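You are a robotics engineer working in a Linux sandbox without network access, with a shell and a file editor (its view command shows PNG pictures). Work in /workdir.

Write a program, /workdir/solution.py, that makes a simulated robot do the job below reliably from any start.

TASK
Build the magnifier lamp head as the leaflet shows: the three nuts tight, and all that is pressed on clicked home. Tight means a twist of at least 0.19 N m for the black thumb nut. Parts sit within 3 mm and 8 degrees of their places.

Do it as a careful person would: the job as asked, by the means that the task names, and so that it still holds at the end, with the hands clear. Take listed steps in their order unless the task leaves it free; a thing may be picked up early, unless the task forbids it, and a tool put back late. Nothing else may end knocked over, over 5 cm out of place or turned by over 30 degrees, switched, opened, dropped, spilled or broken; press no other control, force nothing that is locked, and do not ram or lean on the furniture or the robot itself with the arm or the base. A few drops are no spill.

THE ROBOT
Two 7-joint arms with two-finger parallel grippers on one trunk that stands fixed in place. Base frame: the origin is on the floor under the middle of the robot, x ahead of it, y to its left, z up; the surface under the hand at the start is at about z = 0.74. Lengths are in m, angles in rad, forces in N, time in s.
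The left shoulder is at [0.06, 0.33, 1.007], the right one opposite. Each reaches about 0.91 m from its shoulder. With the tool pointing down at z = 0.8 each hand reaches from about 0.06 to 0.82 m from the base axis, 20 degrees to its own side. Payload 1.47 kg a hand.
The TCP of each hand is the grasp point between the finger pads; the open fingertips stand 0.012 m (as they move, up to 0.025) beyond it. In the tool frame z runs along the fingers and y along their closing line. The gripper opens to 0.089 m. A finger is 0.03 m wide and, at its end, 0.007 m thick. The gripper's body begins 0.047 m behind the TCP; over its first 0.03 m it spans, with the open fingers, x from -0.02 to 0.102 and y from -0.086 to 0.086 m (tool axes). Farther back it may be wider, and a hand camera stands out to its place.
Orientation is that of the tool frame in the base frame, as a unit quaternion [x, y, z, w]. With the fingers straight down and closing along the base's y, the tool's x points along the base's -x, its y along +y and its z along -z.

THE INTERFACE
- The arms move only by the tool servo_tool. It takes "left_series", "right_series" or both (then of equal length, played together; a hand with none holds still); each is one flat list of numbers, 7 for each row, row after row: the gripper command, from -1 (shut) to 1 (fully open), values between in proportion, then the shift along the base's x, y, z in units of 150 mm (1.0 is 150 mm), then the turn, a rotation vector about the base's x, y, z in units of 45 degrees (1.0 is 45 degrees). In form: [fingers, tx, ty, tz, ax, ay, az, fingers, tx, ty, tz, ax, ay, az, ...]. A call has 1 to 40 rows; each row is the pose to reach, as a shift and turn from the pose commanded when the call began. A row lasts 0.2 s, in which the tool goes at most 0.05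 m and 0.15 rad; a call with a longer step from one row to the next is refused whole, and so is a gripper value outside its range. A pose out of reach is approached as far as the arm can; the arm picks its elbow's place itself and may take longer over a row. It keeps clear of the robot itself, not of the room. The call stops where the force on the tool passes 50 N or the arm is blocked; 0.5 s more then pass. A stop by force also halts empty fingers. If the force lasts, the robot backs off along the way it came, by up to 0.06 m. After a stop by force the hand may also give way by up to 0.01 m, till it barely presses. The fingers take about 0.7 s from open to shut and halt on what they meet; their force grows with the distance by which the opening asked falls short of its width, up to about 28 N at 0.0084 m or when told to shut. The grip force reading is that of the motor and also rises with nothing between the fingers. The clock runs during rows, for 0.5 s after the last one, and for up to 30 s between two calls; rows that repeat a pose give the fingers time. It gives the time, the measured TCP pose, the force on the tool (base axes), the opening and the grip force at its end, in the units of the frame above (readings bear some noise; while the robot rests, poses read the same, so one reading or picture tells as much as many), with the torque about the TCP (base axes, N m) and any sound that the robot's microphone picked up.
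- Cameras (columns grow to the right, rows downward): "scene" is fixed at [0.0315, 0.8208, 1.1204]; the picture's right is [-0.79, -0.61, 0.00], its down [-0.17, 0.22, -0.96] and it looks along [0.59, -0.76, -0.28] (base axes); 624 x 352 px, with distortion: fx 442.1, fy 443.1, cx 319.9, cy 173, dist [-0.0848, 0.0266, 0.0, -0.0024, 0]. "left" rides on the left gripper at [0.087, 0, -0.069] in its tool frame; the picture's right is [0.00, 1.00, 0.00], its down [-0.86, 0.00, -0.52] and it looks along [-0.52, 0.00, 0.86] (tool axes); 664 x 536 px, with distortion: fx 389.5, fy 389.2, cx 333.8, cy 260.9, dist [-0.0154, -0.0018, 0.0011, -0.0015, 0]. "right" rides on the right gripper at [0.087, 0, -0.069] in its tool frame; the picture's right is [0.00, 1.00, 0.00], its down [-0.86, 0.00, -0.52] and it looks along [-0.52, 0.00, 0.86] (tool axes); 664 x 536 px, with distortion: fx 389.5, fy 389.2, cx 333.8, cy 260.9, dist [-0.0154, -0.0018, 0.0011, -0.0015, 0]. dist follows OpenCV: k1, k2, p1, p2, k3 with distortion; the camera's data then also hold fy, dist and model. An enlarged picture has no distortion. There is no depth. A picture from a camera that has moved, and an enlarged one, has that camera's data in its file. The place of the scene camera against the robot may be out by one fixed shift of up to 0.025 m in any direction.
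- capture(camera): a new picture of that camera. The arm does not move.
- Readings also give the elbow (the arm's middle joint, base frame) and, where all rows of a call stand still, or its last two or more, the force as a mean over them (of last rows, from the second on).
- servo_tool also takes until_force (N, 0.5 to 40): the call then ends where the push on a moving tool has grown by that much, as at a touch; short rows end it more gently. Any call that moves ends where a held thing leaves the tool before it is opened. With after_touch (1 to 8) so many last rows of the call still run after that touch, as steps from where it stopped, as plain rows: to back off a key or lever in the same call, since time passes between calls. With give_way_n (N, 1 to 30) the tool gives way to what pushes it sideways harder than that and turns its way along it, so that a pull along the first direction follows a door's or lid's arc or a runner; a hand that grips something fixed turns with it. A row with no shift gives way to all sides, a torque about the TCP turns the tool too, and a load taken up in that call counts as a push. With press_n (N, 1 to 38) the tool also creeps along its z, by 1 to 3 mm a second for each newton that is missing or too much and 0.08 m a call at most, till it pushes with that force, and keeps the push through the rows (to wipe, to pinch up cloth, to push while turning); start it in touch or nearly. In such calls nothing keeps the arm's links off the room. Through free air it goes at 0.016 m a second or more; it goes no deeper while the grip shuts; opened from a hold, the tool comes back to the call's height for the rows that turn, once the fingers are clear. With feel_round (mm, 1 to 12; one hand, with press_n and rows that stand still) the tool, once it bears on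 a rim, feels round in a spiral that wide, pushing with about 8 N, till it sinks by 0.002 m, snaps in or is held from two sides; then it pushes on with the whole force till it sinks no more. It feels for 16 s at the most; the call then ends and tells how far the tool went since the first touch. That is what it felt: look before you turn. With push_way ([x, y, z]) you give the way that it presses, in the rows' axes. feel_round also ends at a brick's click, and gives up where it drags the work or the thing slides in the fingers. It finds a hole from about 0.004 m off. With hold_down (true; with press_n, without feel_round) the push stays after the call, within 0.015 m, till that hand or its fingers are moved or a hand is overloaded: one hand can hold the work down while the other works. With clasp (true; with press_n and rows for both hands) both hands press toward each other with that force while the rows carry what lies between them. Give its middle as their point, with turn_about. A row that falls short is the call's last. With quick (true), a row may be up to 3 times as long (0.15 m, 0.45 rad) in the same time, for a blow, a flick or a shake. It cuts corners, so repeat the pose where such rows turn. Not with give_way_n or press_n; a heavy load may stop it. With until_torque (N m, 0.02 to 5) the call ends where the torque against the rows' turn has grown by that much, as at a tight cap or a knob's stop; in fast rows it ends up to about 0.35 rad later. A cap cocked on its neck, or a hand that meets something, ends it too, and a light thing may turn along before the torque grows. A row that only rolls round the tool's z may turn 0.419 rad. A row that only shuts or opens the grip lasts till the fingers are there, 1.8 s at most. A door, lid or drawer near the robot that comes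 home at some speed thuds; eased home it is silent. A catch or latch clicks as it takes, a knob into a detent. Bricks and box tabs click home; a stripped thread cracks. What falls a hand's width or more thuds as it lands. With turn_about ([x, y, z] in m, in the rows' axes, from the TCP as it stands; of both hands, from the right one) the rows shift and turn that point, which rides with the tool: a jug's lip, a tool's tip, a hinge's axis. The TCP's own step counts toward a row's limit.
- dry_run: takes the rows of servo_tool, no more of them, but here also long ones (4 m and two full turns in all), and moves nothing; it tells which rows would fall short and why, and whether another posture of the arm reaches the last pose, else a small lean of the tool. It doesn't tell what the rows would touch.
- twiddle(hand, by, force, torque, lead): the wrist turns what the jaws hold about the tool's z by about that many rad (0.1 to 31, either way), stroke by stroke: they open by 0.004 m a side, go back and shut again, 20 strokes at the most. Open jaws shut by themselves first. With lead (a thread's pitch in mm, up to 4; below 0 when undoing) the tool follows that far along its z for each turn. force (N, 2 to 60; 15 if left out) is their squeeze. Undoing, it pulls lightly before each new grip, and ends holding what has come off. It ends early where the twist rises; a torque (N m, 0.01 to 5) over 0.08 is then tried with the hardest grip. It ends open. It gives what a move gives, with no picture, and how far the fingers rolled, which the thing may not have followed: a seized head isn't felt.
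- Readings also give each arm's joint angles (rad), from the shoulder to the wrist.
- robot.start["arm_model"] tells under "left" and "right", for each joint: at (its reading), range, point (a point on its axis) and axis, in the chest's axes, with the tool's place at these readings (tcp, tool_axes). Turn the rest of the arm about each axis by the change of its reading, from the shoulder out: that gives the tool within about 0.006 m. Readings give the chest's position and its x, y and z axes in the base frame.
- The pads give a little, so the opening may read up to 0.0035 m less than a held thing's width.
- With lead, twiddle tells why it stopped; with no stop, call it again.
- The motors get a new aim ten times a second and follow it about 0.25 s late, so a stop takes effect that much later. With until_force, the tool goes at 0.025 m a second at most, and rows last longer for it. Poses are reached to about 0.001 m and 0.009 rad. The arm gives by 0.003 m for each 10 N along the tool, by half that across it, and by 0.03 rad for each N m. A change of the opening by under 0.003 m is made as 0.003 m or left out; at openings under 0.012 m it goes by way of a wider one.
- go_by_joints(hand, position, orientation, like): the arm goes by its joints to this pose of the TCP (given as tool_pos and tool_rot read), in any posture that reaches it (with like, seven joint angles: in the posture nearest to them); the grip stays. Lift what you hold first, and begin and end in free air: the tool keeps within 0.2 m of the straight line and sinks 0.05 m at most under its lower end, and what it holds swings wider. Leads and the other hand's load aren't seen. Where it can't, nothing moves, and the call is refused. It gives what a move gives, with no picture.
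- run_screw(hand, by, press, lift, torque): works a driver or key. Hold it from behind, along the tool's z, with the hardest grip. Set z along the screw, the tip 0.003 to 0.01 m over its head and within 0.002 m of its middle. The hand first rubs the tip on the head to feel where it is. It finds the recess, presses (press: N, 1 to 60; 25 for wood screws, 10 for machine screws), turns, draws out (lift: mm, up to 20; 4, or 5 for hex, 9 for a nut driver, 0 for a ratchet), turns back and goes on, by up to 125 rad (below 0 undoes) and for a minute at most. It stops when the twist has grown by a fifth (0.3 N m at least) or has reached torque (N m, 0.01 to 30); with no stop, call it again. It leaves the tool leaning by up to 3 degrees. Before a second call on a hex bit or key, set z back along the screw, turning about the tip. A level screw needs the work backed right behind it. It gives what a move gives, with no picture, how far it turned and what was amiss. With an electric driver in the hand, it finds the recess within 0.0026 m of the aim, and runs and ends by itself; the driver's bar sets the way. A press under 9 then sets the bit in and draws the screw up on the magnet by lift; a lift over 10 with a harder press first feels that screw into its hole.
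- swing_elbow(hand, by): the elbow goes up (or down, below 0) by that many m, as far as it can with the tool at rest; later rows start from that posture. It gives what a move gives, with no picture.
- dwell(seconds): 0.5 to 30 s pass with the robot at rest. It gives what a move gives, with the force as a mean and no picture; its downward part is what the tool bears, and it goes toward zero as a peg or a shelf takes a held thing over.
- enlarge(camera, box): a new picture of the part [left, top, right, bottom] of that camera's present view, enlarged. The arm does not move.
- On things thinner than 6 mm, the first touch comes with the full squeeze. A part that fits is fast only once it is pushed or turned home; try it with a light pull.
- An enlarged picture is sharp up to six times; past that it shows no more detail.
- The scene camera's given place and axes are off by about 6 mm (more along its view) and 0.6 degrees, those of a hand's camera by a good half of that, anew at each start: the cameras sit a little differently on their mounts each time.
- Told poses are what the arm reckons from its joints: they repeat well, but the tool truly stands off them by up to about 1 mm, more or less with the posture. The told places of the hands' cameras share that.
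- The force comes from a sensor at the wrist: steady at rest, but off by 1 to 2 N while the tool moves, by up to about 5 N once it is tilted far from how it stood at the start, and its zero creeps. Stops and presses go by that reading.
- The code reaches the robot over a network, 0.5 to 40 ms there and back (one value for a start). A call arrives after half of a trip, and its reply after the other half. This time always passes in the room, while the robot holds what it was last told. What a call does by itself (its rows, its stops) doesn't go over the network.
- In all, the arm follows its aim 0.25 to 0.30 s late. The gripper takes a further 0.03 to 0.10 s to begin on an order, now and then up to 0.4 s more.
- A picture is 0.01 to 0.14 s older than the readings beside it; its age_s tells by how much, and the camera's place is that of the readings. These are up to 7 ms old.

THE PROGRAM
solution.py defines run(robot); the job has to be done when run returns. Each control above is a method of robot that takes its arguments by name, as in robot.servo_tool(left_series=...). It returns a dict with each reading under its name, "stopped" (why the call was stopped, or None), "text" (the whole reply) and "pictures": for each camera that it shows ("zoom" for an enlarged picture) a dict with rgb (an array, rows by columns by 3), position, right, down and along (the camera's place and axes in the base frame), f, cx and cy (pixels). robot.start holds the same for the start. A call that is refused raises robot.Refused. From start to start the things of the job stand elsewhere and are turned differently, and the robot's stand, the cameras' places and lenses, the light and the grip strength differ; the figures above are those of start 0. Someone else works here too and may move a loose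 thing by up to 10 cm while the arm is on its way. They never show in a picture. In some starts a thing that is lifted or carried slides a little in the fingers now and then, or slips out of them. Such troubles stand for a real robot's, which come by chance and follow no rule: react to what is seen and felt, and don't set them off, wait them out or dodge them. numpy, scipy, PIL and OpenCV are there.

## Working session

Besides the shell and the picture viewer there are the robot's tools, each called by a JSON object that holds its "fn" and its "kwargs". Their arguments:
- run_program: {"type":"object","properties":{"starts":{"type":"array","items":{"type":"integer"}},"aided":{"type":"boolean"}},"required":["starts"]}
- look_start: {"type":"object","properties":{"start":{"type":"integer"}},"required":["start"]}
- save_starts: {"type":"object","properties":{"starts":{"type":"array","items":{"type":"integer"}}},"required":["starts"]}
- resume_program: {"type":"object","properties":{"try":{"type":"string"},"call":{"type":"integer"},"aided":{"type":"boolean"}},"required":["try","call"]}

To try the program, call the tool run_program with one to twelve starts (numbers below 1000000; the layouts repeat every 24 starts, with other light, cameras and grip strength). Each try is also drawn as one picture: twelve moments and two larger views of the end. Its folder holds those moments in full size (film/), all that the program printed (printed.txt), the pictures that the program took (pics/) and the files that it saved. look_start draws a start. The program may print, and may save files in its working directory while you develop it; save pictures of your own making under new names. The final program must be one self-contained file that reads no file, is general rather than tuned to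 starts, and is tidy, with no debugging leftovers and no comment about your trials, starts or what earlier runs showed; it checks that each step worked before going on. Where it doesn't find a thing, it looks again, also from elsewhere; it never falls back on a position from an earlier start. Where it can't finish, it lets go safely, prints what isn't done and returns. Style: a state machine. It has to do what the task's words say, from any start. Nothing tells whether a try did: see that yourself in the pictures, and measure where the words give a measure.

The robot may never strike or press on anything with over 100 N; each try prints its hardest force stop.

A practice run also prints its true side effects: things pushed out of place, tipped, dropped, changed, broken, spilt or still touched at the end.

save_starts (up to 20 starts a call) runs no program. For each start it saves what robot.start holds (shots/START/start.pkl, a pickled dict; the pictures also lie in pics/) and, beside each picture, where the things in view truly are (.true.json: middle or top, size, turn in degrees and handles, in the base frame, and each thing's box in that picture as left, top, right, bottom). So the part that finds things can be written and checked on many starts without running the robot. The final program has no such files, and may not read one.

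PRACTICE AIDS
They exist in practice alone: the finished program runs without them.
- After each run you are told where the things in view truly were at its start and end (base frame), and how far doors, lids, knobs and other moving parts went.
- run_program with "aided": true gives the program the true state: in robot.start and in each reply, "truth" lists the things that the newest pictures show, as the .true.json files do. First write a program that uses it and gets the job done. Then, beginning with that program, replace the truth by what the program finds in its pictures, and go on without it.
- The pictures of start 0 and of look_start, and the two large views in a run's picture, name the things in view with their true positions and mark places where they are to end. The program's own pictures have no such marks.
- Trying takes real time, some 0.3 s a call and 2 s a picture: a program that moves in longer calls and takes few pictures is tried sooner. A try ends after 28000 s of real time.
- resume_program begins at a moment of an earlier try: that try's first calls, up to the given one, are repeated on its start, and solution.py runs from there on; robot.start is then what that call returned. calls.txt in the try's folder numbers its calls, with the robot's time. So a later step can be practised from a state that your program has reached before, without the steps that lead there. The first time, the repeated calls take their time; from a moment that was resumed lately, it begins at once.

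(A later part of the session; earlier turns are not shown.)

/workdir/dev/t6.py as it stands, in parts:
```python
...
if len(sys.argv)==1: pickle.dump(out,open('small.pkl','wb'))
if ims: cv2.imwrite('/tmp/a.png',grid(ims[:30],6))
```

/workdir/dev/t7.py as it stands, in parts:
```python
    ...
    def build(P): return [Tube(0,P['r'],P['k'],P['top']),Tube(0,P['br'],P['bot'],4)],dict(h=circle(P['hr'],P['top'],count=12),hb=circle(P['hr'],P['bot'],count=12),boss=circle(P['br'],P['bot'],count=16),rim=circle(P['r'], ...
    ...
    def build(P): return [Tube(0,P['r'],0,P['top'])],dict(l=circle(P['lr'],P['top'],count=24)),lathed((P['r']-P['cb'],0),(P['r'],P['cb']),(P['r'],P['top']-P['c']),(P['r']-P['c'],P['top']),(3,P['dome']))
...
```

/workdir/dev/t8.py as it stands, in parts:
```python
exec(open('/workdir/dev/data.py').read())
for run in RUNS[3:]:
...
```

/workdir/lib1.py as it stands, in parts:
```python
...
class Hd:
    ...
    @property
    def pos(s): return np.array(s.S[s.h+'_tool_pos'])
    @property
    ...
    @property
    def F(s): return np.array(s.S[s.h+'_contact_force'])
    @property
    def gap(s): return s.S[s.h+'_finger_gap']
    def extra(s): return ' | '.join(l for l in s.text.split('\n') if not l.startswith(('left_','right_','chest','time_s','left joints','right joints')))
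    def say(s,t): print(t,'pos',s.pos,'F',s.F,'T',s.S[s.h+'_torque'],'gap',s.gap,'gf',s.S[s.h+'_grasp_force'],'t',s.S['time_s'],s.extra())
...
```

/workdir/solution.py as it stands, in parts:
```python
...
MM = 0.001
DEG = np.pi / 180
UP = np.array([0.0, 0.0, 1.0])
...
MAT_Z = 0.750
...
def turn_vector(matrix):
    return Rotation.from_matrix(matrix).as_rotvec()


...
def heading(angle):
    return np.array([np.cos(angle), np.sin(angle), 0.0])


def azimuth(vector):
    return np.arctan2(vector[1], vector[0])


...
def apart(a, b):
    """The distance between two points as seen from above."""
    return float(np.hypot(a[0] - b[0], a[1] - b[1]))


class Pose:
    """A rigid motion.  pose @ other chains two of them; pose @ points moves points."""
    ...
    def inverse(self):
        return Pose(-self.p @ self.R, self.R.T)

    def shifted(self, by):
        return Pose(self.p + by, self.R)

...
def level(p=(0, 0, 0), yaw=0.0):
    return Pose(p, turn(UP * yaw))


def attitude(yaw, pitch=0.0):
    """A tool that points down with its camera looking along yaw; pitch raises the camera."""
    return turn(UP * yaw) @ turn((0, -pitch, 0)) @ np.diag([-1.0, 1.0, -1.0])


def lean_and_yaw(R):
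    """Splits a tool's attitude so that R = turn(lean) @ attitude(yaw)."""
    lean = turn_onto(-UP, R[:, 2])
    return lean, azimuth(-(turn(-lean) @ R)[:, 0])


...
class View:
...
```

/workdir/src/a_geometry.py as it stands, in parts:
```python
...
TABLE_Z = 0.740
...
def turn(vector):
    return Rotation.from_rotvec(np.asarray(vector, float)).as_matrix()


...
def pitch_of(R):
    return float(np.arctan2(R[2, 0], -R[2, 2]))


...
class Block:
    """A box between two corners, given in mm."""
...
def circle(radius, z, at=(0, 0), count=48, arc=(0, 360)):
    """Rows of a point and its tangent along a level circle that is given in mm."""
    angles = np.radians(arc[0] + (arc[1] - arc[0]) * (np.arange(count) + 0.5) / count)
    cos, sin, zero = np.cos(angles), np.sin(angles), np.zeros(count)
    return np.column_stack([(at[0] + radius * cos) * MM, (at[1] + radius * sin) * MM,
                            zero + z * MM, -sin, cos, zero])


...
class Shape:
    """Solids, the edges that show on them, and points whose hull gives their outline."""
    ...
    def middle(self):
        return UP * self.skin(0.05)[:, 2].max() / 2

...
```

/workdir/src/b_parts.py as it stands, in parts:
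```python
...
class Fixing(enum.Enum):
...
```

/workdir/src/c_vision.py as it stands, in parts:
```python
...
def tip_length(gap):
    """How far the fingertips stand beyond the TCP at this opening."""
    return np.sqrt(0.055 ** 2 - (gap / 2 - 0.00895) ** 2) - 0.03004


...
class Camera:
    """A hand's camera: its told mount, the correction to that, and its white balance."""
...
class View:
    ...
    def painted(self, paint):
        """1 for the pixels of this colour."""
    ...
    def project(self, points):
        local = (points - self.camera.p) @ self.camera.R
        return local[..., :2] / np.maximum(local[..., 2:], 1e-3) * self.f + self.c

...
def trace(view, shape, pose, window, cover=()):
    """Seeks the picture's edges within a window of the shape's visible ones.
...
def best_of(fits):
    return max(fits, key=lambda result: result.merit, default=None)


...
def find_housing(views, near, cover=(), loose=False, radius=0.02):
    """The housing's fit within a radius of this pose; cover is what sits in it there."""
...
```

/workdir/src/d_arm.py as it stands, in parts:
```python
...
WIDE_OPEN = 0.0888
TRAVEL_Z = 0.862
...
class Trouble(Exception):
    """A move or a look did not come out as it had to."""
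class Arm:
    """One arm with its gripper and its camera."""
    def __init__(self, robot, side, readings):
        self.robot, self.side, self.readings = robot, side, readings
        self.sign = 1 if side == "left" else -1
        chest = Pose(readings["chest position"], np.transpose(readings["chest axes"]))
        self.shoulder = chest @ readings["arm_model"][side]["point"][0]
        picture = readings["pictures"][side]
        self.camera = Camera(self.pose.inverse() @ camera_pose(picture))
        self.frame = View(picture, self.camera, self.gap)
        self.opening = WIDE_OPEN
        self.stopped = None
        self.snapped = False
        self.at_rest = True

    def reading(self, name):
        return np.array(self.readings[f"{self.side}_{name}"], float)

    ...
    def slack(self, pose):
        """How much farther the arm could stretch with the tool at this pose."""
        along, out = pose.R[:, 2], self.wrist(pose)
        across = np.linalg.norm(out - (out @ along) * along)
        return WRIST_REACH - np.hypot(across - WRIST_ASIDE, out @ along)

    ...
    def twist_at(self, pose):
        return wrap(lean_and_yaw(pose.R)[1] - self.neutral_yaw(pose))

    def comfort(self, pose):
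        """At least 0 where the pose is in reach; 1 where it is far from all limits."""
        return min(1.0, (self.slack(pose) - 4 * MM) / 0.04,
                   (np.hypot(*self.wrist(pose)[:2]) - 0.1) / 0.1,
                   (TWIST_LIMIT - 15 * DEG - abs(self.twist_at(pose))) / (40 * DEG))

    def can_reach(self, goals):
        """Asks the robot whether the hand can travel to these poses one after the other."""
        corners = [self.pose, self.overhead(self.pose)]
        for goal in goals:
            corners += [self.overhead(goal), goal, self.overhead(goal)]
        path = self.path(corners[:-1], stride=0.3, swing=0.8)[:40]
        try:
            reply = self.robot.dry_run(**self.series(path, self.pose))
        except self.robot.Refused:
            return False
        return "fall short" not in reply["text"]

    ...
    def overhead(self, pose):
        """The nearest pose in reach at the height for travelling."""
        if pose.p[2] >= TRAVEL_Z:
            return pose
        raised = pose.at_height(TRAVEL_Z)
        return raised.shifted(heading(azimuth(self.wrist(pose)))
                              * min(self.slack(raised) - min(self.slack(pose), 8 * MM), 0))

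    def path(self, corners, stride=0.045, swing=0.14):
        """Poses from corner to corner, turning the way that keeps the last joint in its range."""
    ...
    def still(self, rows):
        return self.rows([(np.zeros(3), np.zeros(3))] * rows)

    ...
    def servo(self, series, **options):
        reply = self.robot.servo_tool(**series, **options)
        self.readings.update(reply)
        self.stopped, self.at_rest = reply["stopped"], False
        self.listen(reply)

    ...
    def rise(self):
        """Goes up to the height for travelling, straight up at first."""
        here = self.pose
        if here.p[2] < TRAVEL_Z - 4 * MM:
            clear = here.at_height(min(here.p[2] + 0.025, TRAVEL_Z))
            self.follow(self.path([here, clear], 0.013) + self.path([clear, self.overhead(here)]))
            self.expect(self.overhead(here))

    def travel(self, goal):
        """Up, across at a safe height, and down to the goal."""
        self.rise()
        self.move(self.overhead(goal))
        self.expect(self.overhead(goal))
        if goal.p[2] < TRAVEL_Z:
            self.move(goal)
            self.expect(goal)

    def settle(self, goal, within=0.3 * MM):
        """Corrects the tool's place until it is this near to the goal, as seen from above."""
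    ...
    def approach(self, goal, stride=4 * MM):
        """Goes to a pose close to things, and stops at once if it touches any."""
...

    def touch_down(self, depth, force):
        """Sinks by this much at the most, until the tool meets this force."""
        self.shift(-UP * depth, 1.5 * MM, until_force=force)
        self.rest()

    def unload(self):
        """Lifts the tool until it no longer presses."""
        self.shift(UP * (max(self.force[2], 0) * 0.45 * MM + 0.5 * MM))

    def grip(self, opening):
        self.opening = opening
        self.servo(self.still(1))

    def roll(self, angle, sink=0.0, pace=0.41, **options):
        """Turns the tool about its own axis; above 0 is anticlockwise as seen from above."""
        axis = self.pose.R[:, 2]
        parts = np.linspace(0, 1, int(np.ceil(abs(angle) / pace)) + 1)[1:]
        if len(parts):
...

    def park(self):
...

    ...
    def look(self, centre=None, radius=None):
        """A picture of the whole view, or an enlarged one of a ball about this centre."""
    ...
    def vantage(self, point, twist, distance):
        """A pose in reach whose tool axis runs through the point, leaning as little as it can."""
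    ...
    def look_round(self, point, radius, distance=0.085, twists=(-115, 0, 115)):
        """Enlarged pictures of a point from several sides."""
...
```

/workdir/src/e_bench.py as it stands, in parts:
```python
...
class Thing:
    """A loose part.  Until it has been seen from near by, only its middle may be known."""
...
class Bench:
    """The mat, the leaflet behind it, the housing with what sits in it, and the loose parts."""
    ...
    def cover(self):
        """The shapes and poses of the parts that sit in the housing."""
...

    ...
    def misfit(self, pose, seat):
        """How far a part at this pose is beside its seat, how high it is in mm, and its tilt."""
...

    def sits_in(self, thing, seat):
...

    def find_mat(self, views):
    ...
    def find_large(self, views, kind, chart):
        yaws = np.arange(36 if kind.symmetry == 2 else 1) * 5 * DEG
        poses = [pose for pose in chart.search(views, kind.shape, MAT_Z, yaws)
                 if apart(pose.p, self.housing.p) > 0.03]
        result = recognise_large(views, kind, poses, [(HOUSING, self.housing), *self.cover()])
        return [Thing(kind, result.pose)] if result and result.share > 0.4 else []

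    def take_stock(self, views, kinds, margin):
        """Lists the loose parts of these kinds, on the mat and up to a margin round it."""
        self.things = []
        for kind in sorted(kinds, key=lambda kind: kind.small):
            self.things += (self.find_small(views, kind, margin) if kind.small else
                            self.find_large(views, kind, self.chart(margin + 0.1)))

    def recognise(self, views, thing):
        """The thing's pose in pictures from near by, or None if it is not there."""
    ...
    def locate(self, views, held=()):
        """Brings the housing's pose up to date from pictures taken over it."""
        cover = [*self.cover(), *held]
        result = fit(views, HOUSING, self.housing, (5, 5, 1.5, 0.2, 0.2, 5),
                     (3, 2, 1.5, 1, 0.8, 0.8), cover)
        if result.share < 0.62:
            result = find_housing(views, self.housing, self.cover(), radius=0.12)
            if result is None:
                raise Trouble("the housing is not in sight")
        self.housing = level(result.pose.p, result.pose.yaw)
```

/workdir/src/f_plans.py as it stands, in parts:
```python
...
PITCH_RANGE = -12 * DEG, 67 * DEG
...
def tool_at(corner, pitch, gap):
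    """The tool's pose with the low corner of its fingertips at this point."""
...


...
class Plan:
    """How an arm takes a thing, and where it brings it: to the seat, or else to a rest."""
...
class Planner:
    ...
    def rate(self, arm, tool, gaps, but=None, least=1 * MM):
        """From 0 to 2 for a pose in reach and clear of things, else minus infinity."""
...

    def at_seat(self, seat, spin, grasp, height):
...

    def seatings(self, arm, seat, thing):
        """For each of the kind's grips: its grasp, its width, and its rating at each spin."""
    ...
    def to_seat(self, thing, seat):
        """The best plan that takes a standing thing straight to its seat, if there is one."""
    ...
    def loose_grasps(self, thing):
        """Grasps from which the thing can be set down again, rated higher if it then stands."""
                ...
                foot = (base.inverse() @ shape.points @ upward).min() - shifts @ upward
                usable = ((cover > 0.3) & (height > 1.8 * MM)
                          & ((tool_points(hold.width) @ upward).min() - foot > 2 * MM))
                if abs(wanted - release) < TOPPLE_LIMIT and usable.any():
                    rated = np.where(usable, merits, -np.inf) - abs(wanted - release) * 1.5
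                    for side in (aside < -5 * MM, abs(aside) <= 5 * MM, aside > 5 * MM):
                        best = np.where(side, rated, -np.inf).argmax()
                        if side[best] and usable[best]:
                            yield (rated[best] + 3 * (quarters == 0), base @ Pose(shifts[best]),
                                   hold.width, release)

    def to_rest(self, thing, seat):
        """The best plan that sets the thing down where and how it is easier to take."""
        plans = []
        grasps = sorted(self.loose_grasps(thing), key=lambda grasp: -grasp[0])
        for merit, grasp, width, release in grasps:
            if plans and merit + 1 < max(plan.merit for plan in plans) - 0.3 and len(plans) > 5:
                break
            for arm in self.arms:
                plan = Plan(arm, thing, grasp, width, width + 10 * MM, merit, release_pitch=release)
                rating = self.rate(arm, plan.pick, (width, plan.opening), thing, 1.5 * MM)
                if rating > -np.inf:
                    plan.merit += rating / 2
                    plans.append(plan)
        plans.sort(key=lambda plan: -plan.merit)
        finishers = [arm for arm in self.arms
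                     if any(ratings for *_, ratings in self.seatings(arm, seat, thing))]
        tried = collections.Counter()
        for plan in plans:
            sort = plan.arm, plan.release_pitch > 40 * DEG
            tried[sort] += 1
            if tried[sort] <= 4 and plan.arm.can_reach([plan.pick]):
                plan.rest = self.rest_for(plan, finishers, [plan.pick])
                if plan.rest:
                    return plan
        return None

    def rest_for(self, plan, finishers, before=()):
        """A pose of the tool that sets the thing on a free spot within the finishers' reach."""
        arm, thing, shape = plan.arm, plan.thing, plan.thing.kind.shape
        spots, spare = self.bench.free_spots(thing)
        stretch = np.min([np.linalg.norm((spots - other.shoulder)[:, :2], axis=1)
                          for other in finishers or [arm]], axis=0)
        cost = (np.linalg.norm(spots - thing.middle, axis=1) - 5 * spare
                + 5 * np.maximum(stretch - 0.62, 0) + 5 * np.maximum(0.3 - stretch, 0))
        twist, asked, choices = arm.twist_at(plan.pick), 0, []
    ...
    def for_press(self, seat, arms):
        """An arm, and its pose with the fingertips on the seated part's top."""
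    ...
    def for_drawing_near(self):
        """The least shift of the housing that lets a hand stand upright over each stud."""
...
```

```bash
cd /workdir && python3 - <<'EOF'
s=open('/workdir/src/f_plans.py').read()
def rep(a,b):
    global s
    assert s.count(a)==1,a
    s=s.replace(a,b)
rep('''                            yield (rated[best] + 3 * (quarters == 0), base @ Pose(shifts[best]),
                                   hold.width, release)
''','''                            yield (quarters == 0, rated[best], base @ Pose(shifts[best]),
                                   hold.width, release)
''')
rep(s[s.index('    def to_rest('):s.index('    def rest_for(')],'''    def to_rest(self, thing, seat):
        """The best plan that sets the thing down where and how it is easier to take."""
        finishers = [arm for arm in self.arms
                     if any(ratings for *_, ratings in self.seatings(arm, seat, thing))]
        grasps = sorted(self.loose_grasps(thing), key=lambda grasp: grasp[:2], reverse=True)
        for _, alike in itertools.groupby(grasps, key=lambda grasp: grasp[0]):
            plans = []
            for (_, merit, grasp, width, release), arm in itertools.product(alike, self.arms):
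                plan = Plan(arm, thing, grasp, width, width + 10 * MM, merit, release_pitch=release)
                plan.merit += self.rate(arm, plan.pick, (width, plan.opening), thing, 1.5 * MM) / 2
                if plan.merit > -np.inf:
                    plans.append(plan)
                if len(plans) == 60:
                    break
            tried = collections.Counter()
            for plan in sorted(plans, key=lambda plan: -plan.merit):
                tried[plan.arm] += 1
                if tried[plan.arm] <= 4 and plan.arm.can_reach([plan.pick]):
                    plan.rest = self.rest_for(plan, finishers, [plan.pick])
                    if plan.rest:
                        return plan
        return None

''')
open('/workdir/src/f_plans.py','w').write(s)
EOF
cat > src/g_job.py <<'EOF'


# ---------------------------------------------------------------------------------------------
# The state machine
# ---------------------------------------------------------------------------------------------

RUN_DOWN_TORQUE = 0.10
TIGHT_TORQUE = 0.27
THREAD_PITCH = 1 * MM
MOST_SETBACKS = 10
MOST_PICKS = 10


class State(enum.Enum):
    """Each state is worked by the method of Job with its name, which gives the next state."""
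    EXPLORE = enum.auto()
    CALIBRATE = enum.auto()
    SURVEY = enum.auto()
    DRAW_NEAR = enum.auto()
    CHOOSE = enum.auto()
    INSPECT = enum.auto()
    PLAN = enum.auto()
    PICK = enum.auto()
    SET_DOWN = enum.auto()
    ALIGN = enum.auto()
    INSERT = enum.auto()
    RUN_DOWN = enum.auto()
    TIGHTEN = enum.auto()
    PRESS = enum.auto()
    PRESS_WITH_BOTH = enum.auto()
    TICK_OFF = enum.auto()
    RECOVER = enum.auto()
    GIVE_UP = enum.auto()
    FINISH = enum.auto()
    DONE = enum.auto()


class Job:
    def __init__(self, robot):
        readings = dict(robot.start)
        self.robot = robot
        self.arms = [Arm(robot, side, readings) for side in ("left", "right")]
        self.uncalibrated = list(self.arms)
        self.arm = self.arms[0]
        self.bench = self.planner = None
        self.open_seats = list(LEAFLET)
        self.slack_nuts = []
        self.thing = self.plan = None
        self.inspector = None
        self.carrying = False
        self.setbacks = self.picks = 0

    def run(self):
        state = State.EXPLORE
        while state is not State.DONE:
            try:
                state = getattr(self, state.name.lower())()
            except (Trouble, self.robot.Refused) as trouble:
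                state = self.setback(state, trouble)

    def setback(self, state, trouble):
        print(f"{state.name}: {trouble}")
        self.setbacks += 1
        if state is State.FINISH and self.setbacks > MOST_SETBACKS:
            return State.DONE
        if state is State.GIVE_UP:
            return State.FINISH
        return State.GIVE_UP if self.setbacks > MOST_SETBACKS else State.RECOVER

    @property
    def seat(self):
        return self.open_seats[0]

    def use(self, arm):
        """Gives the bench to this arm; the other one gets out of its way."""
        for other in self.arms:
            if other is not arm:
                other.park()
        self.arm = arm
        return arm

    def nearest_arm(self, point):
        return min(self.arms, key=lambda arm: apart(point, arm.shoulder) - 0.03 * (arm is self.arm))

    # Getting to know the bench

    def explore(self):
        """Finds the housing anywhere in front of the robot."""
        for (x, y), arm in itertools.product(((0.36, 0.1), (0.25, 0.1), (0.5, 0.25)), self.arms):
            self.use(arm).travel(Pose((x, y * arm.sign, 1.05), attitude(np.pi + 0.3 * -arm.sign)))
            result = find_housing([arm.look()], level((x + 0.2, 0, MAT_Z)), radius=0.36, loose=True)
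            if result:
                self.bench = Bench(level((*result.pose.p[:2], MAT_Z), result.pose.yaw))
                self.planner = Planner(self.bench, self.arms)
                return State.CALIBRATE
        raise Trouble("the housing is not in sight")

    def calibrate(self):
        """Learns how each camera sits on its hand, and its colour cast."""
        for arm in sorted(self.uncalibrated, key=lambda arm: arm is not self.arm):
            self.use(arm)
            centre = self.bench.housing.p + 0.01 * UP
            aside = np.cross(UP, heading(azimuth(centre - arm.shoulder)))
            stations = [(-130, 0.17, 0.05), (-90, 0.17, -0.05), (-45, 0.10, 0), (0, 0.17, 0),
                        (50, 0.17, 0), (90, 0.10, 0), (130, 0.17, 0)]
            views = []
            for twist, distance, offset in stations[::1 if arm.twist < 0 else -1]:
                arm.travel(arm.vantage(centre + offset * aside, twist * DEG, distance))
                views.append(arm.look())
            result = calibrate(views, self.bench.housing, [])
            if result is None:
                self.bench = None
                raise Trouble(f"the {arm.side} camera does not see the housing well")
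            arm.camera.correction, self.bench.housing = result
            mat = np.concatenate([view.rgb[view.painted(MAT_BLUE) > 0] for view in views])
            gains = MAT_RGB / np.median(mat, axis=0)
            arm.camera.balance = gains / gains.mean()
            self.uncalibrated.remove(arm)
        return State.SURVEY

    def survey(self):
        """Looks over the whole bench; after a setback from other places and farther round."""
        centre = self.bench.mat[1].p if self.bench.mat else self.bench.housing.p + (0.04, 0, 0)
        swing = 25 * DEG * (0, 1, -1)[self.setbacks % 3]
        views = []
        for arm in sorted(self.arms, key=lambda arm: arm is not self.arm):
            self.use(arm)
            way = 1 if arm.twist < 0 else -1
            for offset, twist in ((0.35, -90), (0.11, -90), (0.11, 90), (0.35, 90)):
                point = centre + (-0.02, offset * arm.sign, 0)
                arm.travel(arm.vantage(point, way * twist * DEG + swing, 0.25))
                views.append(arm.look())
        result = find_housing(views[5:7], self.bench.housing, self.bench.cover(), radius=0.13)
        if result is None:
            raise Trouble("the housing is not in sight")
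        self.bench.housing = level((*result.pose.p[:2], MAT_Z), result.pose.yaw)
        if self.bench.mat is None:
            self.bench.find_mat(views)
        kinds = list(dict.fromkeys(seat.kind for seat in self.open_seats))
        self.bench.take_stock(views, kinds, 0.035 if self.setbacks < 2 else 0.12)
        return State.DRAW_NEAR

    def draw_near(self):
        """Pulls the housing by its rim where a stud is too far for an upright hand."""
        bench = self.bench
        needed = self.slack_nuts or any(seat.kind is NUT for seat in self.open_seats)
        shift = self.planner.for_drawing_near() if needed else None
        if shift is None:
            return State.CHOOSE
        arm = self.use(self.nearest_arm(bench.housing.p + 10 * shift))
        arm.opening = 0.016

        def pinch():
            corner = np.array([-16, 98.8, 20.5]) * MM
            spin = azimuth(shift) - np.pi / 2
            return level(bench.housing.p, spin) @ tool_at(corner, 0.0, 4 * MM)

        arm.travel(arm.overhead(pinch()))
        bench.locate([arm.look()])
        arm.approach(pinch().shifted(0.012 * UP))
        arm.settle(pinch().shifted(0.012 * UP), 0.6 * MM)
        arm.approach(pinch())
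        arm.grip(0.0)
        arm.shift(shift * (1 + 1.5 * MM / np.linalg.norm(shift)), 3 * MM, until_force=20)
        arm.grip(0.016)
        arm.rise()
        before, bench.housing = bench.housing, bench.housing.shifted(shift)
        bench.locate([arm.look()])
        if apart(before.p, bench.housing.p) < 0.5 * np.linalg.norm(shift):
            raise Trouble("the housing did not come along")
        return State.DRAW_NEAR

    # Fetching a part

    def choose(self):
        """Takes up the next step of the leaflet."""
        if self.slack_nuts and self.seat.kind is not NUT:
            return State.TIGHTEN
        if not self.open_seats:
            return State.FINISH
        things = [thing for thing in self.bench.things if thing.kind is self.seat.kind]
        if not things:
            raise Trouble(f"no {self.seat.kind.name} is in sight")
        target = self.bench.housing @ self.seat.pose().p
        self.thing = min(things, key=lambda thing: apart(thing.middle, target) > 0.008)
        self.inspector = self.nearest_arm(self.thing.middle)
        return State.INSPECT

    def examine(self, arm, thing):
        """Learns how the thing lies; if it is not there, it is struck off the list."""
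        shape = thing.kind.shape
        distance = 0.085 if shape.radius < 0.1 else 0.13
        point = thing.middle.copy()
        views = arm.look_round(point, shape.radius + 0.03, distance)
        pose = self.bench.recognise(views, thing)
        if pose is None:
            self.bench.things.remove(thing)
            return False
        thing.pose, thing.known = pose, True
        if pose.tilt < 3 * DEG:
            thing.pose = level(thing.middle - shape.middle, pose.yaw)
        return True

    def inspect(self):
        arm, thing = self.use(self.inspector), self.thing
        for other in list(self.bench.things):
            if other is not thing and not other.known and apart(other.middle, thing.middle) < 0.042:
                self.examine(arm, other)
        if apart(thing.middle, self.bench.housing.p) < 0.2:
            arm.opening = WIDE_OPEN
        if not self.examine(arm, thing):
            raise Trouble(f"the {thing.kind.name} is not where it was")
        return State.PLAN

    def plan_next(self):
        return None

    def pick(self):
        plan, thing, bench = self.plan, self.thing, self.bench
        arm, shape = self.use(plan.arm), thing.kind.shape
        self.picks += 1
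        if self.picks > MOST_PICKS:
            return State.GIVE_UP
        arm.opening = max(plan.opening, 0.045)
        hover = plan.pick.shifted(UP * 0.03)
        arm.travel(arm.overhead(hover))
        arm.approach(hover, 0.01)
        view = arm.look(thing.middle, shape.radius + 0.02)
        result = fit([view], shape, thing.pose, (3, 3, 0.3, 0.5, 0.5, 3), (3, 2, 1, 0.8, 0.8),
                     [(HOUSING, bench.housing), *bench.cover()])
        if result.share < 0.5 or apart(result.pose.p, thing.pose.p) > 2.5 * MM:
            return State.INSPECT
        arm.opening = plan.opening
        arm.settle(plan.pick.shifted(UP * 0.018), 0.7 * MM)
        arm.approach(plan.pick, 2 * MM)
        arm.settle(plan.pick, 0.4 * MM)
        arm.snapped = False
        arm.grip(0.0)
        arm.rest()
        plan.grasp = plan.grasp @ Pose((plan.pick.inverse() @ arm.pose.p) * (1, 0, 1))
        self.carrying = True
        self.feel_hold()
        arm.rise()
        self.feel_hold()
        return State.SET_DOWN if plan.rest else State.ALIGN

    def holding(self):
        return self.carrying and -3.5 * MM < self.arm.gap - self.plan.width < 2.5 * MM

    def feel_hold(self):
        if not self.holding():
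            raise Trouble(f"the {self.thing.kind.name} is not in the fingers as it should be")

    def see_hold(self):
        """Learns from a picture how the thing sits in the fingers, for it may have slid."""
        self.feel_hold()
        arm, plan, kind = self.arm, self.plan, self.thing.kind
        expected = arm.pose @ plan.grasp.inverse()
        view = arm.look(expected @ kind.shape.middle, kind.shape.radius + 0.012)
        expected = view.tool @ plan.grasp.inverse()
        freedom = (4, 1, 4, 2, 10, 2) if kind.small else (4, 4, 4, 4, 4, 4)
        result = fit([view], kind.shape, expected, freedom, (4, 3, 2, 1.5, 1, 0.7, 0.7),
                     axes=view.tool.R)
        sight = expected @ kind.shape.middle - view.camera.p
        moved = result.pose @ kind.shape.middle - expected @ kind.shape.middle
        if kind.small and np.linalg.norm(np.cross(moved, sight)) < 1.2 * MM * np.linalg.norm(sight):
            result = best_of([result, fit([view], kind.shape, expected, (0.5, 0.4, 0.5, 1, 1.5, 1),
                                          (1.5, 1, 0.7, 0.7), axes=view.tool.R)][::-1])
        if result.share < 0.45:
            raise Trouble(f"the {kind.name} has moved in the fingers")
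        plan.grasp = result.pose.inverse() @ view.tool

    def let_go(self, opening):
        self.thing.pose = self.arm.pose @ self.plan.grasp.inverse()
        self.arm.grip(opening)
        self.carrying = False

    def set_down(self):
        """Sets the thing on a free spot of the mat."""
        arm, plan, thing = self.arm, self.plan, self.thing
        arm.travel(arm.overhead(plan.rest))
        self.feel_hold()
        arm.approach(plan.rest.shifted(UP * 8 * MM))
        arm.touch_down(12 * MM, 2.5)
        self.feel_hold()
        self.let_go(plan.width + 4 * MM)
        arm.grip(plan.opening)
        arm.rise()
        thing.known = not thing.kind.small
        self.inspector = min(self.arms, key=lambda other: apart(other.shoulder, thing.middle)
                             + apart(other.shoulder, self.bench.housing @ self.seat.pose().p))
        return State.INSPECT

    # Putting a part in

    def goal(self, height):
        return self.planner.at_seat(self.seat, self.plan.spin, self.plan.grasp, height)

    def held(self, view):
        return [(self.thing.kind.shape, view.tool @ self.plan.grasp.inverse())]

    def height(self):
        """How high the held part is in the housing, in mm."""
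        return self.bench.misfit(self.arm.pose @ self.plan.grasp.inverse(), self.seat)[1]

    def align(self):
        """Brings the part over its seat, by the pictures."""
        arm, seat, kind = self.arm, self.seat, self.seat.kind
        for _ in range(3):
            arm.travel(arm.overhead(self.goal(seat.mouth)))
            self.feel_hold()
            before, view = self.bench.housing, arm.look()
            self.bench.locate([view], self.held(view))
            if apart(before.p, self.bench.housing.p) < 0.01:
                break
        arm.approach(self.goal(seat.mouth + 8), 0.01)
        self.see_hold()
        view = arm.look()
        self.bench.locate([view], self.held(view))
        grasp, gaps = self.plan.grasp, (self.plan.width,)
        askew = max(np.hypot(*grasp.p[:2]) / (1.5 * MM), np.arccos(-grasp.R[2, 2]) / (4 * DEG))
        if (kind is NUT and askew > 1) or self.planner.rate(
                arm, self.goal(seat.entered), gaps, self.thing, 0.0) == -np.inf:
            raise Trouble(f"the {kind.name} sits badly in the fingers")
        return State.INSERT

    def insert(self):
        """Lowers the part; where it meets the seat's rim, it tries again a little to the side."""
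        arm, seat, kind = self.arm, self.seat, self.seat.kind
        offsets = [0 * UP] + [radius * MM * heading((angle + 30 * radius) * DEG)
                              for radius in (1.1, 2.2) for angle in (0, 180, 60, 240, 120, 300)]
        start = seat.mouth + 2.5
        for offset in offsets:
            arm.approach(self.goal(start).shifted(offset), 2 * MM)
            arm.settle(self.goal(start).shifted(offset))
            for force in (3, 7 if kind.fixing is Fixing.PRESSED else 3, 3):
                before = self.height()
                arm.touch_down((before - seat.home + 2) * MM, force)
                self.feel_hold()
                if self.height() < seat.entered:
                    self.let_go(self.plan.width + kind.letting_go)
                    return self.fastening()
                if force == 3 and self.height() > before - 0.3:
                    break
            start = self.height() + 2
            arm.shift(2 * MM * UP)
        raise Trouble(f"the {kind.name} does not go in")

    def fastening(self):
        self.inspector = self.arm
        return {Fixing.LAID: State.INSPECT, Fixing.SCREWED: State.RUN_DOWN,
                Fixing.PRESSED: State.PRESS,
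                Fixing.PRESSED_BY_BOTH: State.PRESS_WITH_BOTH}[self.seat.kind.fixing]

    def tick_off(self):
        seat = self.open_seats.pop(0)
        spin = (self.bench.housing.inverse() @ self.thing.pose).yaw
        period = 2 * np.pi / (seat.kind.symmetry or 1)
        self.bench.seated[seat] = seat.pose() @ level(yaw=round(spin / period) * period)
        self.bench.things.remove(self.thing)
        if seat.kind is NUT:
            self.slack_nuts.append(seat)
        self.setbacks = self.picks = 0
        return State.CHOOSE

    # Screwing

    def stand_over(self, seat):
        """Brings an open hand round the nut; gives the TCP's place just over the clamp's collar."""
        bench, opening = self.bench, 0.032

        def tool(side):
            centre = bench.housing @ seat.pose(COLLAR_TOP).p + UP * tip_length(opening)
            return Pose(centre, attitude(azimuth(centre - bench.housing.p) + side * np.pi / 2))

        arms = sorted(self.arms, key=lambda arm: (arm.slack(tool(1)) < 8 * MM, arm is not self.arm))
        arm = self.use(arms[0])
        side = max((1, -1), key=lambda side: arm.comfort(tool(side)))
        arm.rise()
        arm.opening = opening
        arm.travel(arm.overhead(tool(side)))
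        arm.approach(tool(side).shifted(0.018 * UP), 0.01)
        bench.locate([arm.look()])
        arm.settle(tool(side).shifted(0.013 * UP), 0.5 * MM)
        arm.touch_down(0.016, 3)
        if abs(arm.pose.p[2] - tool(side).p[2]) > 2 * MM:
            raise Trouble("the fingers do not find the clamp ring beside the nut")
        place = np.append(tool(side).p[:2], arm.pose.p[2] + tip_length(0.024) - tip_length(opening))
        arm.shift(2 * MM * UP)
        return place + 1.1 * MM * UP

    def stroke(self, place, twist, angle, torque, pace):
        """Takes the nut at this twist and turns it; gives how far, and if the torque stopped it."""
        arm = self.arm
        arm.grip(0.032)
        arm.shift(place + 1.5 * MM * UP - arm.pose.p)
        arm.roll(twist - arm.twist)
        arm.settle(Pose(place, attitude(lean_and_yaw(arm.pose.R)[1])), 0.5 * MM)
        arm.grip(0.0)
        if abs(arm.gap - 0.024) > 2 * MM:
            raise Trouble("the fingers do not hold the nut")
        before = arm.twist
        arm.roll(-angle, pace=pace, until_torque=torque)
        return before - arm.twist, arm.stopped is not None

    def run_down(self):
        """Turns the nut down its stud until it meets the clamp."""
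        place = self.stand_over(self.seat)
        turns = 0.0
        while turns < 10:
            lift = max(3 * MM - turns * THREAD_PITCH, 0)
            turned, stopped = self.stroke(place + lift * UP, 165 * DEG, 328 * DEG, RUN_DOWN_TORQUE,
                                          0.41)
            turns += turned / (2 * np.pi)
            if stopped:
                break
        self.arm.grip(0.032)
        self.thing.pose = self.bench.housing @ self.seat.pose(max(40.8 - turns, self.seat.home))
        self.inspector = self.arm
        return State.INSPECT

    def tighten(self):
        """Turns a nut on until it bears the torque twice without giving way."""
        place = self.stand_over(self.slack_nuts[0])
        for _ in range(12):
            turned, stopped = self.stroke(place, 30 * DEG, 60 * DEG, TIGHT_TORQUE, 0.04)
            if stopped and turned < 6 * DEG:
                self.arm.grip(0.032)
                self.arm.rise()
                self.slack_nuts.pop(0)
                return State.CHOOSE
        raise Trouble("a nut does not get tight")

    # Pressing

    def press(self):
        """Presses the part with the fingertips until it clicks home."""
        seat, kind = self.seat, self.seat.kind
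        if self.arm.snapped:
            return State.TICK_OFF
        self.arm.rise()
        arm, tool = self.planner.for_press(seat, sorted(self.arms, key=lambda a: a is not self.arm))
        self.use(arm).opening = kind.straddle
        arm.snapped = False
        arm.travel(arm.overhead(tool))
        above = tool.shifted(UP * (seat.entered - seat.home + 3) * MM)
        arm.approach(above, 0.01)
        arm.settle(above, 0.8 * MM)
        for force in (12, 22, 31, 38):
            arm.servo(arm.still(4), press_n=force, push_way=[0, 0, -1])
            if arm.snapped:
                break
        arm.unload()
        arm.rise()
        if not arm.snapped:
            raise Trouble(f"the {kind.name} does not click home")
        return State.TICK_OFF

    def press_with_both(self):
        """Presses a wide ring home with one hand on each side of it."""
        seat, housing = self.seat, self.bench.housing
        top = seat.entered + 8.5 + 4
        self.arm.rise()
        for arm in sorted(self.arms, key=lambda arm: arm is not self.arm):
            arm.opening, arm.snapped = 0.0, False
            tip = housing.p + np.array([0, 92 * arm.sign, top]) * MM
            above = Pose(tip + UP * tip_length(0.0), attitude(0.0))
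            arm.travel(arm.overhead(above))
            arm.approach(above, 0.01)
            arm.settle(above, 0.8 * MM)
        left, right = self.arms
        for force in (4, 9, 14, 19, 25):
            left.servo({**left.still(4), **right.still(4)}, press_n=force, push_way=[0, 0, -1])
            if left.snapped:
                break
        for arm in self.arms:
            arm.unload()
        for arm in self.arms:
            arm.rise()
        if not left.snapped:
            raise Trouble(f"the {seat.kind.name} does not click home")
        return State.TICK_OFF

    # Setbacks and the end

    def put_away(self):
        """Empties the hand: what it still holds is set down on the mat."""
        arm, plan = self.arm, self.plan
        if self.carrying and arm.gap > 2 * MM:
            arm.rise()
            self.thing.pose = arm.pose @ plan.grasp.inverse()
            plan.release_pitch = np.clip(pitch_of(plan.grasp.R), *PITCH_RANGE)
            rest = self.planner.rest_for(plan, [arm])
            if rest is None:
                raise Trouble(f"there is no room to set the {self.thing.kind.name} down")
            arm.travel(arm.overhead(rest))
            arm.approach(rest.shifted(UP * 0.015))
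            arm.touch_down(0.02, 2.5)
        self.carrying = False
        for arm in self.arms:
            if arm.pose.p[2] < TRAVEL_Z - 4 * MM:
                arm.grip(min(arm.gap + 8 * MM, WIDE_OPEN) if arm.gap > 2 * MM else 0.0)
                arm.rise()
            arm.opening = WIDE_OPEN

    def recover(self):
        self.put_away()
        if self.bench is None:
            return State.EXPLORE
        return State.CALIBRATE

    def give_up(self):
        self.put_away()
        return State.FINISH

    def finish(self):
        for arm in self.arms:
            arm.park()
        return State.DONE

    def report(self):
        missing = [f"{seat.kind.name} not fitted" for seat in self.open_seats]
        missing += ["thumb nut not tight"] * len(self.slack_nuts)
        print("Not done: " + ", ".join(missing) if missing else "The lamp head is built.")


def run(robot):
    job = Job(robot)
    job.run()
    job.report()
EOF
python3 - <<'EOF'
s=open('/workdir/src/g_job.py').read()
def rep(a,b):
    global s
    assert s.count(a)==1,a
    s=s.replace(a,b)
rep('''    def plan_next(self):
        return None
''','''    def decide(self):
        """Decides what the part needs next."""
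        thing, seat = self.thing, self.seat
        if self.bench.sits_in(thing, seat):
            down = self.bench.misfit(thing.pose, seat)[1] < seat.home + 1.2
            if seat.kind.fixing is Fixing.LAID or (seat.kind is NUT and down):
                return State.TICK_OFF
            self.picks += 1
            return self.fastening() if self.picks <= MOST_PICKS else State.GIVE_UP
        self.plan = self.planner.to_seat(thing, seat) or self.planner.to_rest(thing, seat)
        if self.plan is None:
            raise Trouble(f"no hand can take the {thing.kind.name}")
        if self.plan.arm is not self.inspector and not self.second_opinion:
            self.inspector, self.second_opinion = self.plan.arm, True
            return State.INSPECT
        self.second_opinion = False
        return State.PICK
''')
rep('    PLAN = enum.auto()','    DECIDE = enum.auto()')
rep('return State.PLAN','return State.DECIDE')
rep('''        self.inspector = None
''','''        self.inspector = None
        self.second_opinion = False
''')
rep('''        if apart(thing.middle, self.bench.housing.p) < 0.2:
            arm.opening = WIDE_OPEN
''','')
rep('THREAD_PITCH = 1 * MM\n','THREAD_PITCH = 1 * MM\nCOLLAR_TOP = 44.4\n')
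rep('''        pose = self.bench.recognise(views, thing)
''','''        if apart(point, self.bench.housing.p) < 0.07:
            self.bench.locate(views, [(shape, thing.pose)])
        pose = self.bench.recognise(views, thing)
''')
open('/workdir/src/g_job.py','w').write(s)
s=open('/workdir/src/d_arm.py').read()
rep('''        self.opening = WIDE_OPEN
        self.travel(self.vantage''','''        self.rise()
        self.opening = WIDE_OPEN
        self.travel(self.vantage''')
open('/workdir/src/d_arm.py','w').write(s)
EOF
cat > dev/hooks.py <<'EOF'


# ===== development hooks =====
import pickle, time as _time, traceback
np.set_printoptions(precision=1, suppress=True, linewidth=200)
_LOG = open('log.txt', 'w'); _VIEWS = []; _J = {}
def L(*a):
    j = _J.get('job'); t = j.arms[0].readings['time_s'] if j else 0
    print(f'{t:7.1f}', *a, file=_LOG, flush=True)
def ps(p): return f"{p.p*1e3} tilt {p.tilt/DEG:.1f} az {azimuth(p.R[:,2])/DEG:.0f} yaw {p.yaw/DEG:.1f}"
def truth_of(name, near):
    if not _J['aided']: return ''
    ts = [t for t in _J['truth'] if name.split()[-1] in t['name'] and name.split()[0] in t['name']]
    t = min(ts, key=lambda t: np.linalg.norm(np.subtract(t['centre'], near)), default=None)
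    return f"TRUE {np.array(t['centre'])*1e3} T{t['tilt']} y{t['yaw']}" if t else 'TRUE none'
class Rb:
    def __init__(s, r): s.r = r; s.n = 0
    def __getattr__(s, n):
        f = getattr(s.r, n)
        if n in ('Refused', 'start'): return f
        def g(**k):
            s.n += 1
            try: r = f(**k)
            except s.r.Refused as e: L('   REFUSED', n, str(e)[:200]); raise
            if r.get('truth') and n == 'enlarge': _J['truth'] = r['truth']
            if n == 'dry_run':
                if 'fall short' in r['text']: L('   dry', r['text'][:150].replace('\n', '|'))
                return r
            ex = ' | '.join(l for l in r['text'].split('\n') if not l.startswith(('left_', 'right_', 'chest', 'time_s', 'left joints', 'right joints', 'stops so far')))
            opts = {a: b for a, b in k.items() if not a.endswith('series')}
            if n == 'servo_tool' and (ex or 'press_n' in opts or VERBOSE):
                for h in ('left', 'right'):
                    if h + '_series' in k: L(f'   #{s.n}', h[0], opts, np.array(r[h + '_tool_pos']) * 1e3, 'F', r[h + '_contact_force'], 'Tz', r[h + '_torque'][2], 'gap', r[h + '_finger_gap'], ex[:110].replace('the force on the tool changed by as much as was asked; the commanded pos','TOUCH')[:90])
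            return r
        return g
def _wrap(cls, name, after):
    f = getattr(cls, name)
    def g(self, *a, **k):
        t = _time.process_time(); r = f(self, *a, **k); after(self, r, _time.process_time() - t, *a, **k); return r
    setattr(cls, name, g)
_View = View.__init__
def _vinit(self, picture, camera, gap):
    _View(self, picture, camera, gap); self.n = len(_VIEWS)
    _VIEWS.append(dict(pic={**picture, 'rgb': cv2.imencode('.jpg', picture['rgb'], [1, 97])[1]}, mount=(camera.mount.p, camera.mount.R), corr=(camera.correction.p, camera.correction.R), balance=camera.balance, gap=gap, state=_J.get('state')))
View.__init__ = _vinit
_fit = fit
def fit(views, shape, pose, *a, **k):
    r = _fit(views, shape, pose, *a, **k)
    import sys
    who = sys._getframe(1).f_code.co_name
    if who in ('locate', 'see_hold', 'pick', 'recognise'):
        d = (r.pose @ shape.middle - pose @ shape.middle) * 1e3; w = turn_vector(r.pose.R @ pose.R.T) / DEG
        if who == 'see_hold': d, w = d @ views[0].tool.R, w @ views[0].tool.R
        L('  fit', who, [v.n for v in views], f'{r.matched}/{r.visible}', 'moved', d, w, 'at', r.pose @ shape.middle * 1e3 if shape is not HOUSING else r.pose.p * 1e3)
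        _VIEWS[views[0].n].setdefault('fits', []).append((who, [v.n for v in views], next((k.name for k in KINDS if k.shape is shape), 'housing'), r.pose.p, r.pose.R))
    return r
_wrap(Bench, 'recognise', lambda s, r, t, views, th: L('  recognise', th.kind.name, [v.n for v in views], r and (r @ th.kind.shape.middle * 1e3, round(r.tilt / DEG, 1), round(r.yaw / DEG, 1)), 'was', th.middle * 1e3, truth_of(th.kind.name, th.middle), f'{t:.1f}s'))
_wrap(Bench, 'take_stock', lambda s, r, t, views, *a: L('  stock', [v.n for v in views], ' '.join(f"{th.kind.name[:6]}({th.middle[0]*1e3:.0f},{th.middle[1]*1e3:.0f})" for th in s.things), 'housing', ps(s.housing), 'mat', s.mat[1].p * 1e3, s.mat[0].solids[0].high * 1e3, round(s.mat[1].yaw / DEG, 2), f'{t:.1f}s'))
def _plan(s, p, t, *a):
    L('  plan', p and f"{p.arm.side} merit {p.merit:.2f} w {p.width*1e3:.0f} pick {p.pick.p*1e3} pitch {pitch_of(p.pick.R)/DEG:.0f} twist {p.arm.twist_at(p.pick)/DEG:.0f} spin {p.spin and round(p.spin/DEG)} rest {p.rest and (p.rest.p*1e3, round(p.release_pitch/DEG), round(p.arm.twist_at(p.rest)/DEG))}", f'{t:.1f}s')
_wrap(Planner, 'to_seat', _plan); _wrap(Planner, 'to_rest', _plan)
_wrap(Job, 'stroke', lambda s, r, t, *a: L('  stroke', round(r[0] / DEG, 1), r[1], s.arm.pose.p * 1e3, s.arm.force, s.arm.reading('torque')[2]))
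_wrap(Arm, 'touch_down', lambda s, r, t, d, f: L('  touch', f, s.pose.p * 1e3, s.force, 'height %.1f' % _J['job'].height() if _J['job'].carrying and _J['state'] == 'INSERT' else ''))
def run(robot):
    rb = Rb(robot); job = Job(rb); _J.update(job=job, aided='truth' in robot.start, truth=[])
    job.open_seats = [LEAFLET[i] for i in STEPS] if STEPS else job.open_seats
    for st in State:
        if st is State.DONE: continue
        def mk(st, f):
            def g():
                _J['state'] = st.name; a = job.arm
                L(st.name, job.open_seats[0].kind.name if job.open_seats else '', f'#{rb.n}', a.side[0], f'tw {a.twist/DEG:.0f}/{a.twist_at(a.pose)/DEG:.0f} elbow {a.reading("elbow")[2]:.2f}')
                if a.readings['time_s'] > LIMIT and st not in (State.FINISH, State.GIVE_UP): return State.FINISH
                try: return f()
                except Trouble as e: L('TROUBLE', e); raise
            return g
        setattr(job, st.name.lower(), mk(st, getattr(job, st.name.lower())))
    try: job.run(); job.report()
    except Exception: L(traceback.format_exc()); print(traceback.format_exc()[-600:])
    finally:
        pickle.dump(_VIEWS, open('views.pkl', 'wb')); print('time', job.arms[0].readings['time_s'], 'calls', rb.n, 'views', len(_VIEWS))
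EOF
cat > dev/build.sh <<'EOF'
#!/bin/bash
# usage: build.sh [final] | build.sh "STEPS" LIMIT VERBOSE [extra patch file]
cd /workdir
if [ "$1" = final ]; then cat src/[a-z]_*.py > solution.py; else
(cat src/[a-z]_*.py; echo; echo "STEPS=${1:-None}; LIMIT=${2:-4000}; VERBOSE=${3:-0}"; cat dev/hooks.py $4) > solution.py; fi
python3 -c "import ast;ast.parse(open('solution.py').read())" && (python3 -m pyflakes solution.py 2>/dev/null | head); wc -l solution.py
EOF
chmod +x dev/build.sh; dev/build.sh
```

```text
2179 solution.py
```

```bash
cd /workdir && cat > dev/data.py <<'EOF'
import pickle,glob,sys,time,numpy as np,cv2,os
np.set_printoptions(precision=1,suppress=True,linewidth=190)
for f in sorted(glob.glob('/workdir/src/[a-z]_*.py')): exec(compile(open(f).read(),f,'exec'))
def views(run):
    V=pickle.load(open(glob.glob(f'/workdir/runs/{run}*/views.pkl')[0],'rb'))
    class Lazy:
        def __len__(s): return len(V)
        def __getitem__(s,i):
            d=V[i]; v=View({**d['pic'],'rgb':cv2.imdecode(d['pic']['rgb'],1)},Camera(Pose(*d['mount']),Pose(*d['corr']),d['balance']),d['gap']); v.d=d; return v
    return Lazy()
def draw(v,shape,pose,cover=(),sc=1.0,window=0.8e-3,im=None):
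    if im is None: im=cv2.resize(v.rgb[...,::-1],None,fx=sc,fy=sc,interpolation=cv2.INTER_CUBIC)
    P,pl,seen=trace(v,shape,pose,window,cover); m=np.abs((pl*(P-v.camera.p)).sum(1))<window/2
    for u,s in zip((v.project(P)+0.5)*sc-0.5,seen&m): cv2.circle(im,(int(u[0]*16),int(u[1]*16)),20,(0,255,0) if s else (0,0,255),-1,cv2.LINE_AA,4)
    return im
def grid(ims,cols):
    h=max(i.shape[0] for i in ims); w=max(i.shape[1] for i in ims)
    ims=[np.pad(i,((0,h-i.shape[0]),(0,w-i.shape[1]),(0,0))) for i in ims]
    while len(ims)%cols: ims=ims+[ims[0]*0]
    return np.vstack([np.hstack(ims[i:i+cols]) for i in range(0,len(ims),cols)])
SH={k.name:k.shape for k in KINDS}; SH['housing']=HOUSING
EOF
cat > dev/show.py <<'EOF'
# show.py run scale cols n1 n2 ... : views with their fits drawn (suffix r = raw)
exec(open('/workdir/dev/data.py').read())
V=views(sys.argv[1]); sc=float(sys.argv[2]); ims=[]
for a in sys.argv[4:]:
    n=int(a.rstrip('r')); v=V[n]; im=cv2.resize(v.rgb[...,::-1],None,fx=sc,fy=sc,interpolation=cv2.INTER_AREA)
    if not a.endswith('r'):
        last={}
        for m in range(max(0,n-3),n+1):
            for who,ns,name,p,R in V[m].d.get('fits',[]):
                if n in ns: last[name]=Pose(p,R)
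        for name,p in last.items(): draw(v,SH[name],p,sc=sc,im=im)
    im=np.ascontiguousarray(im[::-1,::-1]); cv2.putText(im,f"{n} {v.d['state']}",(3,14),0,0.5,(0,255,255),1); ims.append(im)
cv2.imwrite('/tmp/a.png',grid(ims,int(sys.argv[3])))
EOF
cat > dev/tplan.py <<'EOF'
exec(open('/workdir/dev/data.py').read())
sys.path.insert(0,'/workdir/dev'); import layouts
NM={'cushion ring':CUSHION,'magnifier lens':LENS,'clamp ring':CLAMP,'black thumb nut':NUT,'yellow bulb unit':YELLOW_BULB,'purple bulb unit':PURPLE_BULB,'lamp driver':DRIVER,'red plug-in fuse':FUSE,'neck hood':HOOD,'dimmer knob':KNOB,'diffuser ring':DIFFUSER}
Arm.can_reach=lambda s,g:True
for s in map(int,sys.argv[1:]):
    S=pickle.load(open(f'/workdir/shots/{s}/start.pkl','rb')); arms=[Arm(None,x,S) for x in('left','right')]
    T=layouts.things(s); h=[t for t in T if t['name']=='neck hood'][0]['centre']; H=level((h[0]-0.163,h[1]-0.08,MAT_Z))
    b=Bench(H); b.mat=(Shape([Block((-162,-400,-20),(162,400,0))]),H.shifted((0.038,0,0)))
    b.leaflet=(Shape([Block((0,-240,-150),(300,240,0))]),b.mat[1]@Pose((0.174,0,-0.01),turn((0,-52*DEG,0))))
    for t in T:
        k=NM[t['name']]; R=turn(UP*(t['yaw']+90)*DEG)
        if t['tilt']>2: R=turn(UP*t['yaw']*DEG)@turn((t['tilt']*DEG,0,0)) if k is not FUSE else turn(UP*t['yaw']*DEG)@turn((0,np.pi/2,0))
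        if 2<t['tilt']<80: R=turn((0,(-1 if t['centre'][0]<H.p[0] else 1)*t['tilt']*DEG,0))
        b.things.append(Thing(k,Pose(np.array(t['centre'])-R@k.shape.middle*(26/36.4 if k is HOOD else 1),R)))
        if t['tilt']<2: b.things[-1].pose.p[2]=MAT_Z if t['centre'][2]>0.7525 else TABLE_Z
    if not any(t.kind is DIFFUSER for t in b.things): b.things.append(Thing(DIFFUSER,H.shifted((0.074,0.255,0))))
    P=Planner(b,arms); sh=P.for_drawing_near(); out=[f'{s} pull {sh if sh is None else sh*1e3}']
    if sh is not None: b.housing=H.shifted(sh)
    worst=0
    for seat in LEAFLET:
        th=next((t for t in b.things if t.kind is seat.kind),None)
        if th is None: continue
        o=seat.kind.name[:4]+(f'T{th.pose.tilt/DEG:.0f}' if th.pose.tilt>0.05 else '')+':'
        for k in range(4):
            t0=time.time(); p=P.to_seat(th,seat) or P.to_rest(th,seat); worst=max(worst,time.time()-t0)
            if p is None: o+='NONE!!'; break
            o+=f'{p.arm.side[0]}{pitch_of(p.pick.R)/DEG:.0f}'
            if p.rest is None: break
            q=p.rest@p.grasp.inverse(); o+=f'>{p.release_pitch/DEG:.0f}({q.tilt/DEG:.0f}) '
            m=q@th.kind.shape.middle
            if q.tilt<0.5: th.pose=level((m[0],m[1],MAT_Z),q.yaw)
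            else: th.pose=q
        b.things.remove(th); b.seated[seat]=seat.pose()
        if seat.kind.fixing is Fixing.PRESSED:
            del b.seated[seat]
            try: a,t=P.for_press(seat,arms); o+=f'/p{pitch_of(t.R)/DEG:.0f}' if pitch_of(t.R)>0.01 else ''
            except Trouble: o+='NOPRESS!!'
            b.seated[seat]=seat.pose()
        out.append(o)
    print(' '.join(out),f'{worst:.1f}s')
EOF
time python3 dev/tplan.py 0 2 9 14 16
```

```text
0 pull None cush:r0>0(0) r0>0(0) r0>0(0) r0>0(0)  magn:r0 clam:r0 thumT90:l0>0(90) l-10>67(13) l0 thum:l0>0(0) r0 thum:r0 yell:l0 yell:l0>0(0) l0 yell:l0 purp:l0 purp:l0 purp:l0 fuseT90:r0>0(90) r0>67(23) r35/p24 lamp:l15/p24 neck:l15/p24 dimm:r35/p24 diff:l0 1.7s
2 pull None cush:r0>0(0) r0>0(0) r0>0(0) r0>0(0)  magn:r0 clam:r0 thumT90:l-10>67(13) l0 thum:r0 thum:r0 yell:l0 yell:l0 yellT90:l0>0(90) l0>67(23) l0 purp:l0 purp:l0>0(0) l0 purp:l0 fuseT90:r0>67(23) r35/p24 lampT22:r22>44(0) r25/p24 neck:l15/p24 dimm:r35/p24 diff:l0 1.3s
9 pull [-19.1  11.    0. ] cush:r0>0(0) r0>0(0) r0>0(0) r0>0(0)  magn:r0 clam:r2 thumT22:NONE!! thum:r0 thum:r0 yell:l0/p12 yellT90:l0>0(90) l0>67(23) l0 yell:l0 purp:l0>0(0) r0/p24 purp:l0 purp:l0 fuseT90:r0>67(23) r35/p36 lamp:r25/p24 neck:l35/p36 dimm:r35/p36 diff:l0 1.2s
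14 pull None cush:r0>0(0) r0>0(0) r0>0(0) r0>0(0)  magn:r0 clam:r0 thumT57:l0>57(0) l0 thum:l0>0(0) r0 thum:r0 yell:l0 yell:r0 yellT90:l0>67(23) l0 purp:l0 purpT90:r0>67(23) l0 purp:l0 fuseT90:r0>67(23) r35/p24 lamp:r25/p24 neck:l15/p24 dimm:r35/p24 diff:l0 1.3s
16 pull None cush:r0>0(0) r0>0(0) r0>0(0) r0>0(0)  magn:r0 clam:r0 thumT23:l0>23(0) r0 thum:r0 thum:r0 yell:l0 yell:NONE!! yell:l0 purp:l-5>-5(0) l0 purpT90:r0>67(23) l0 purp:l0 fuseT90:r0>67(23) r15 lampT21:r0>0(0) r0 neck:l0 dimm:r0 diff:l0 1.8s
real	1m46.079s
user	1m45.715s
sys	0m0.432s
```

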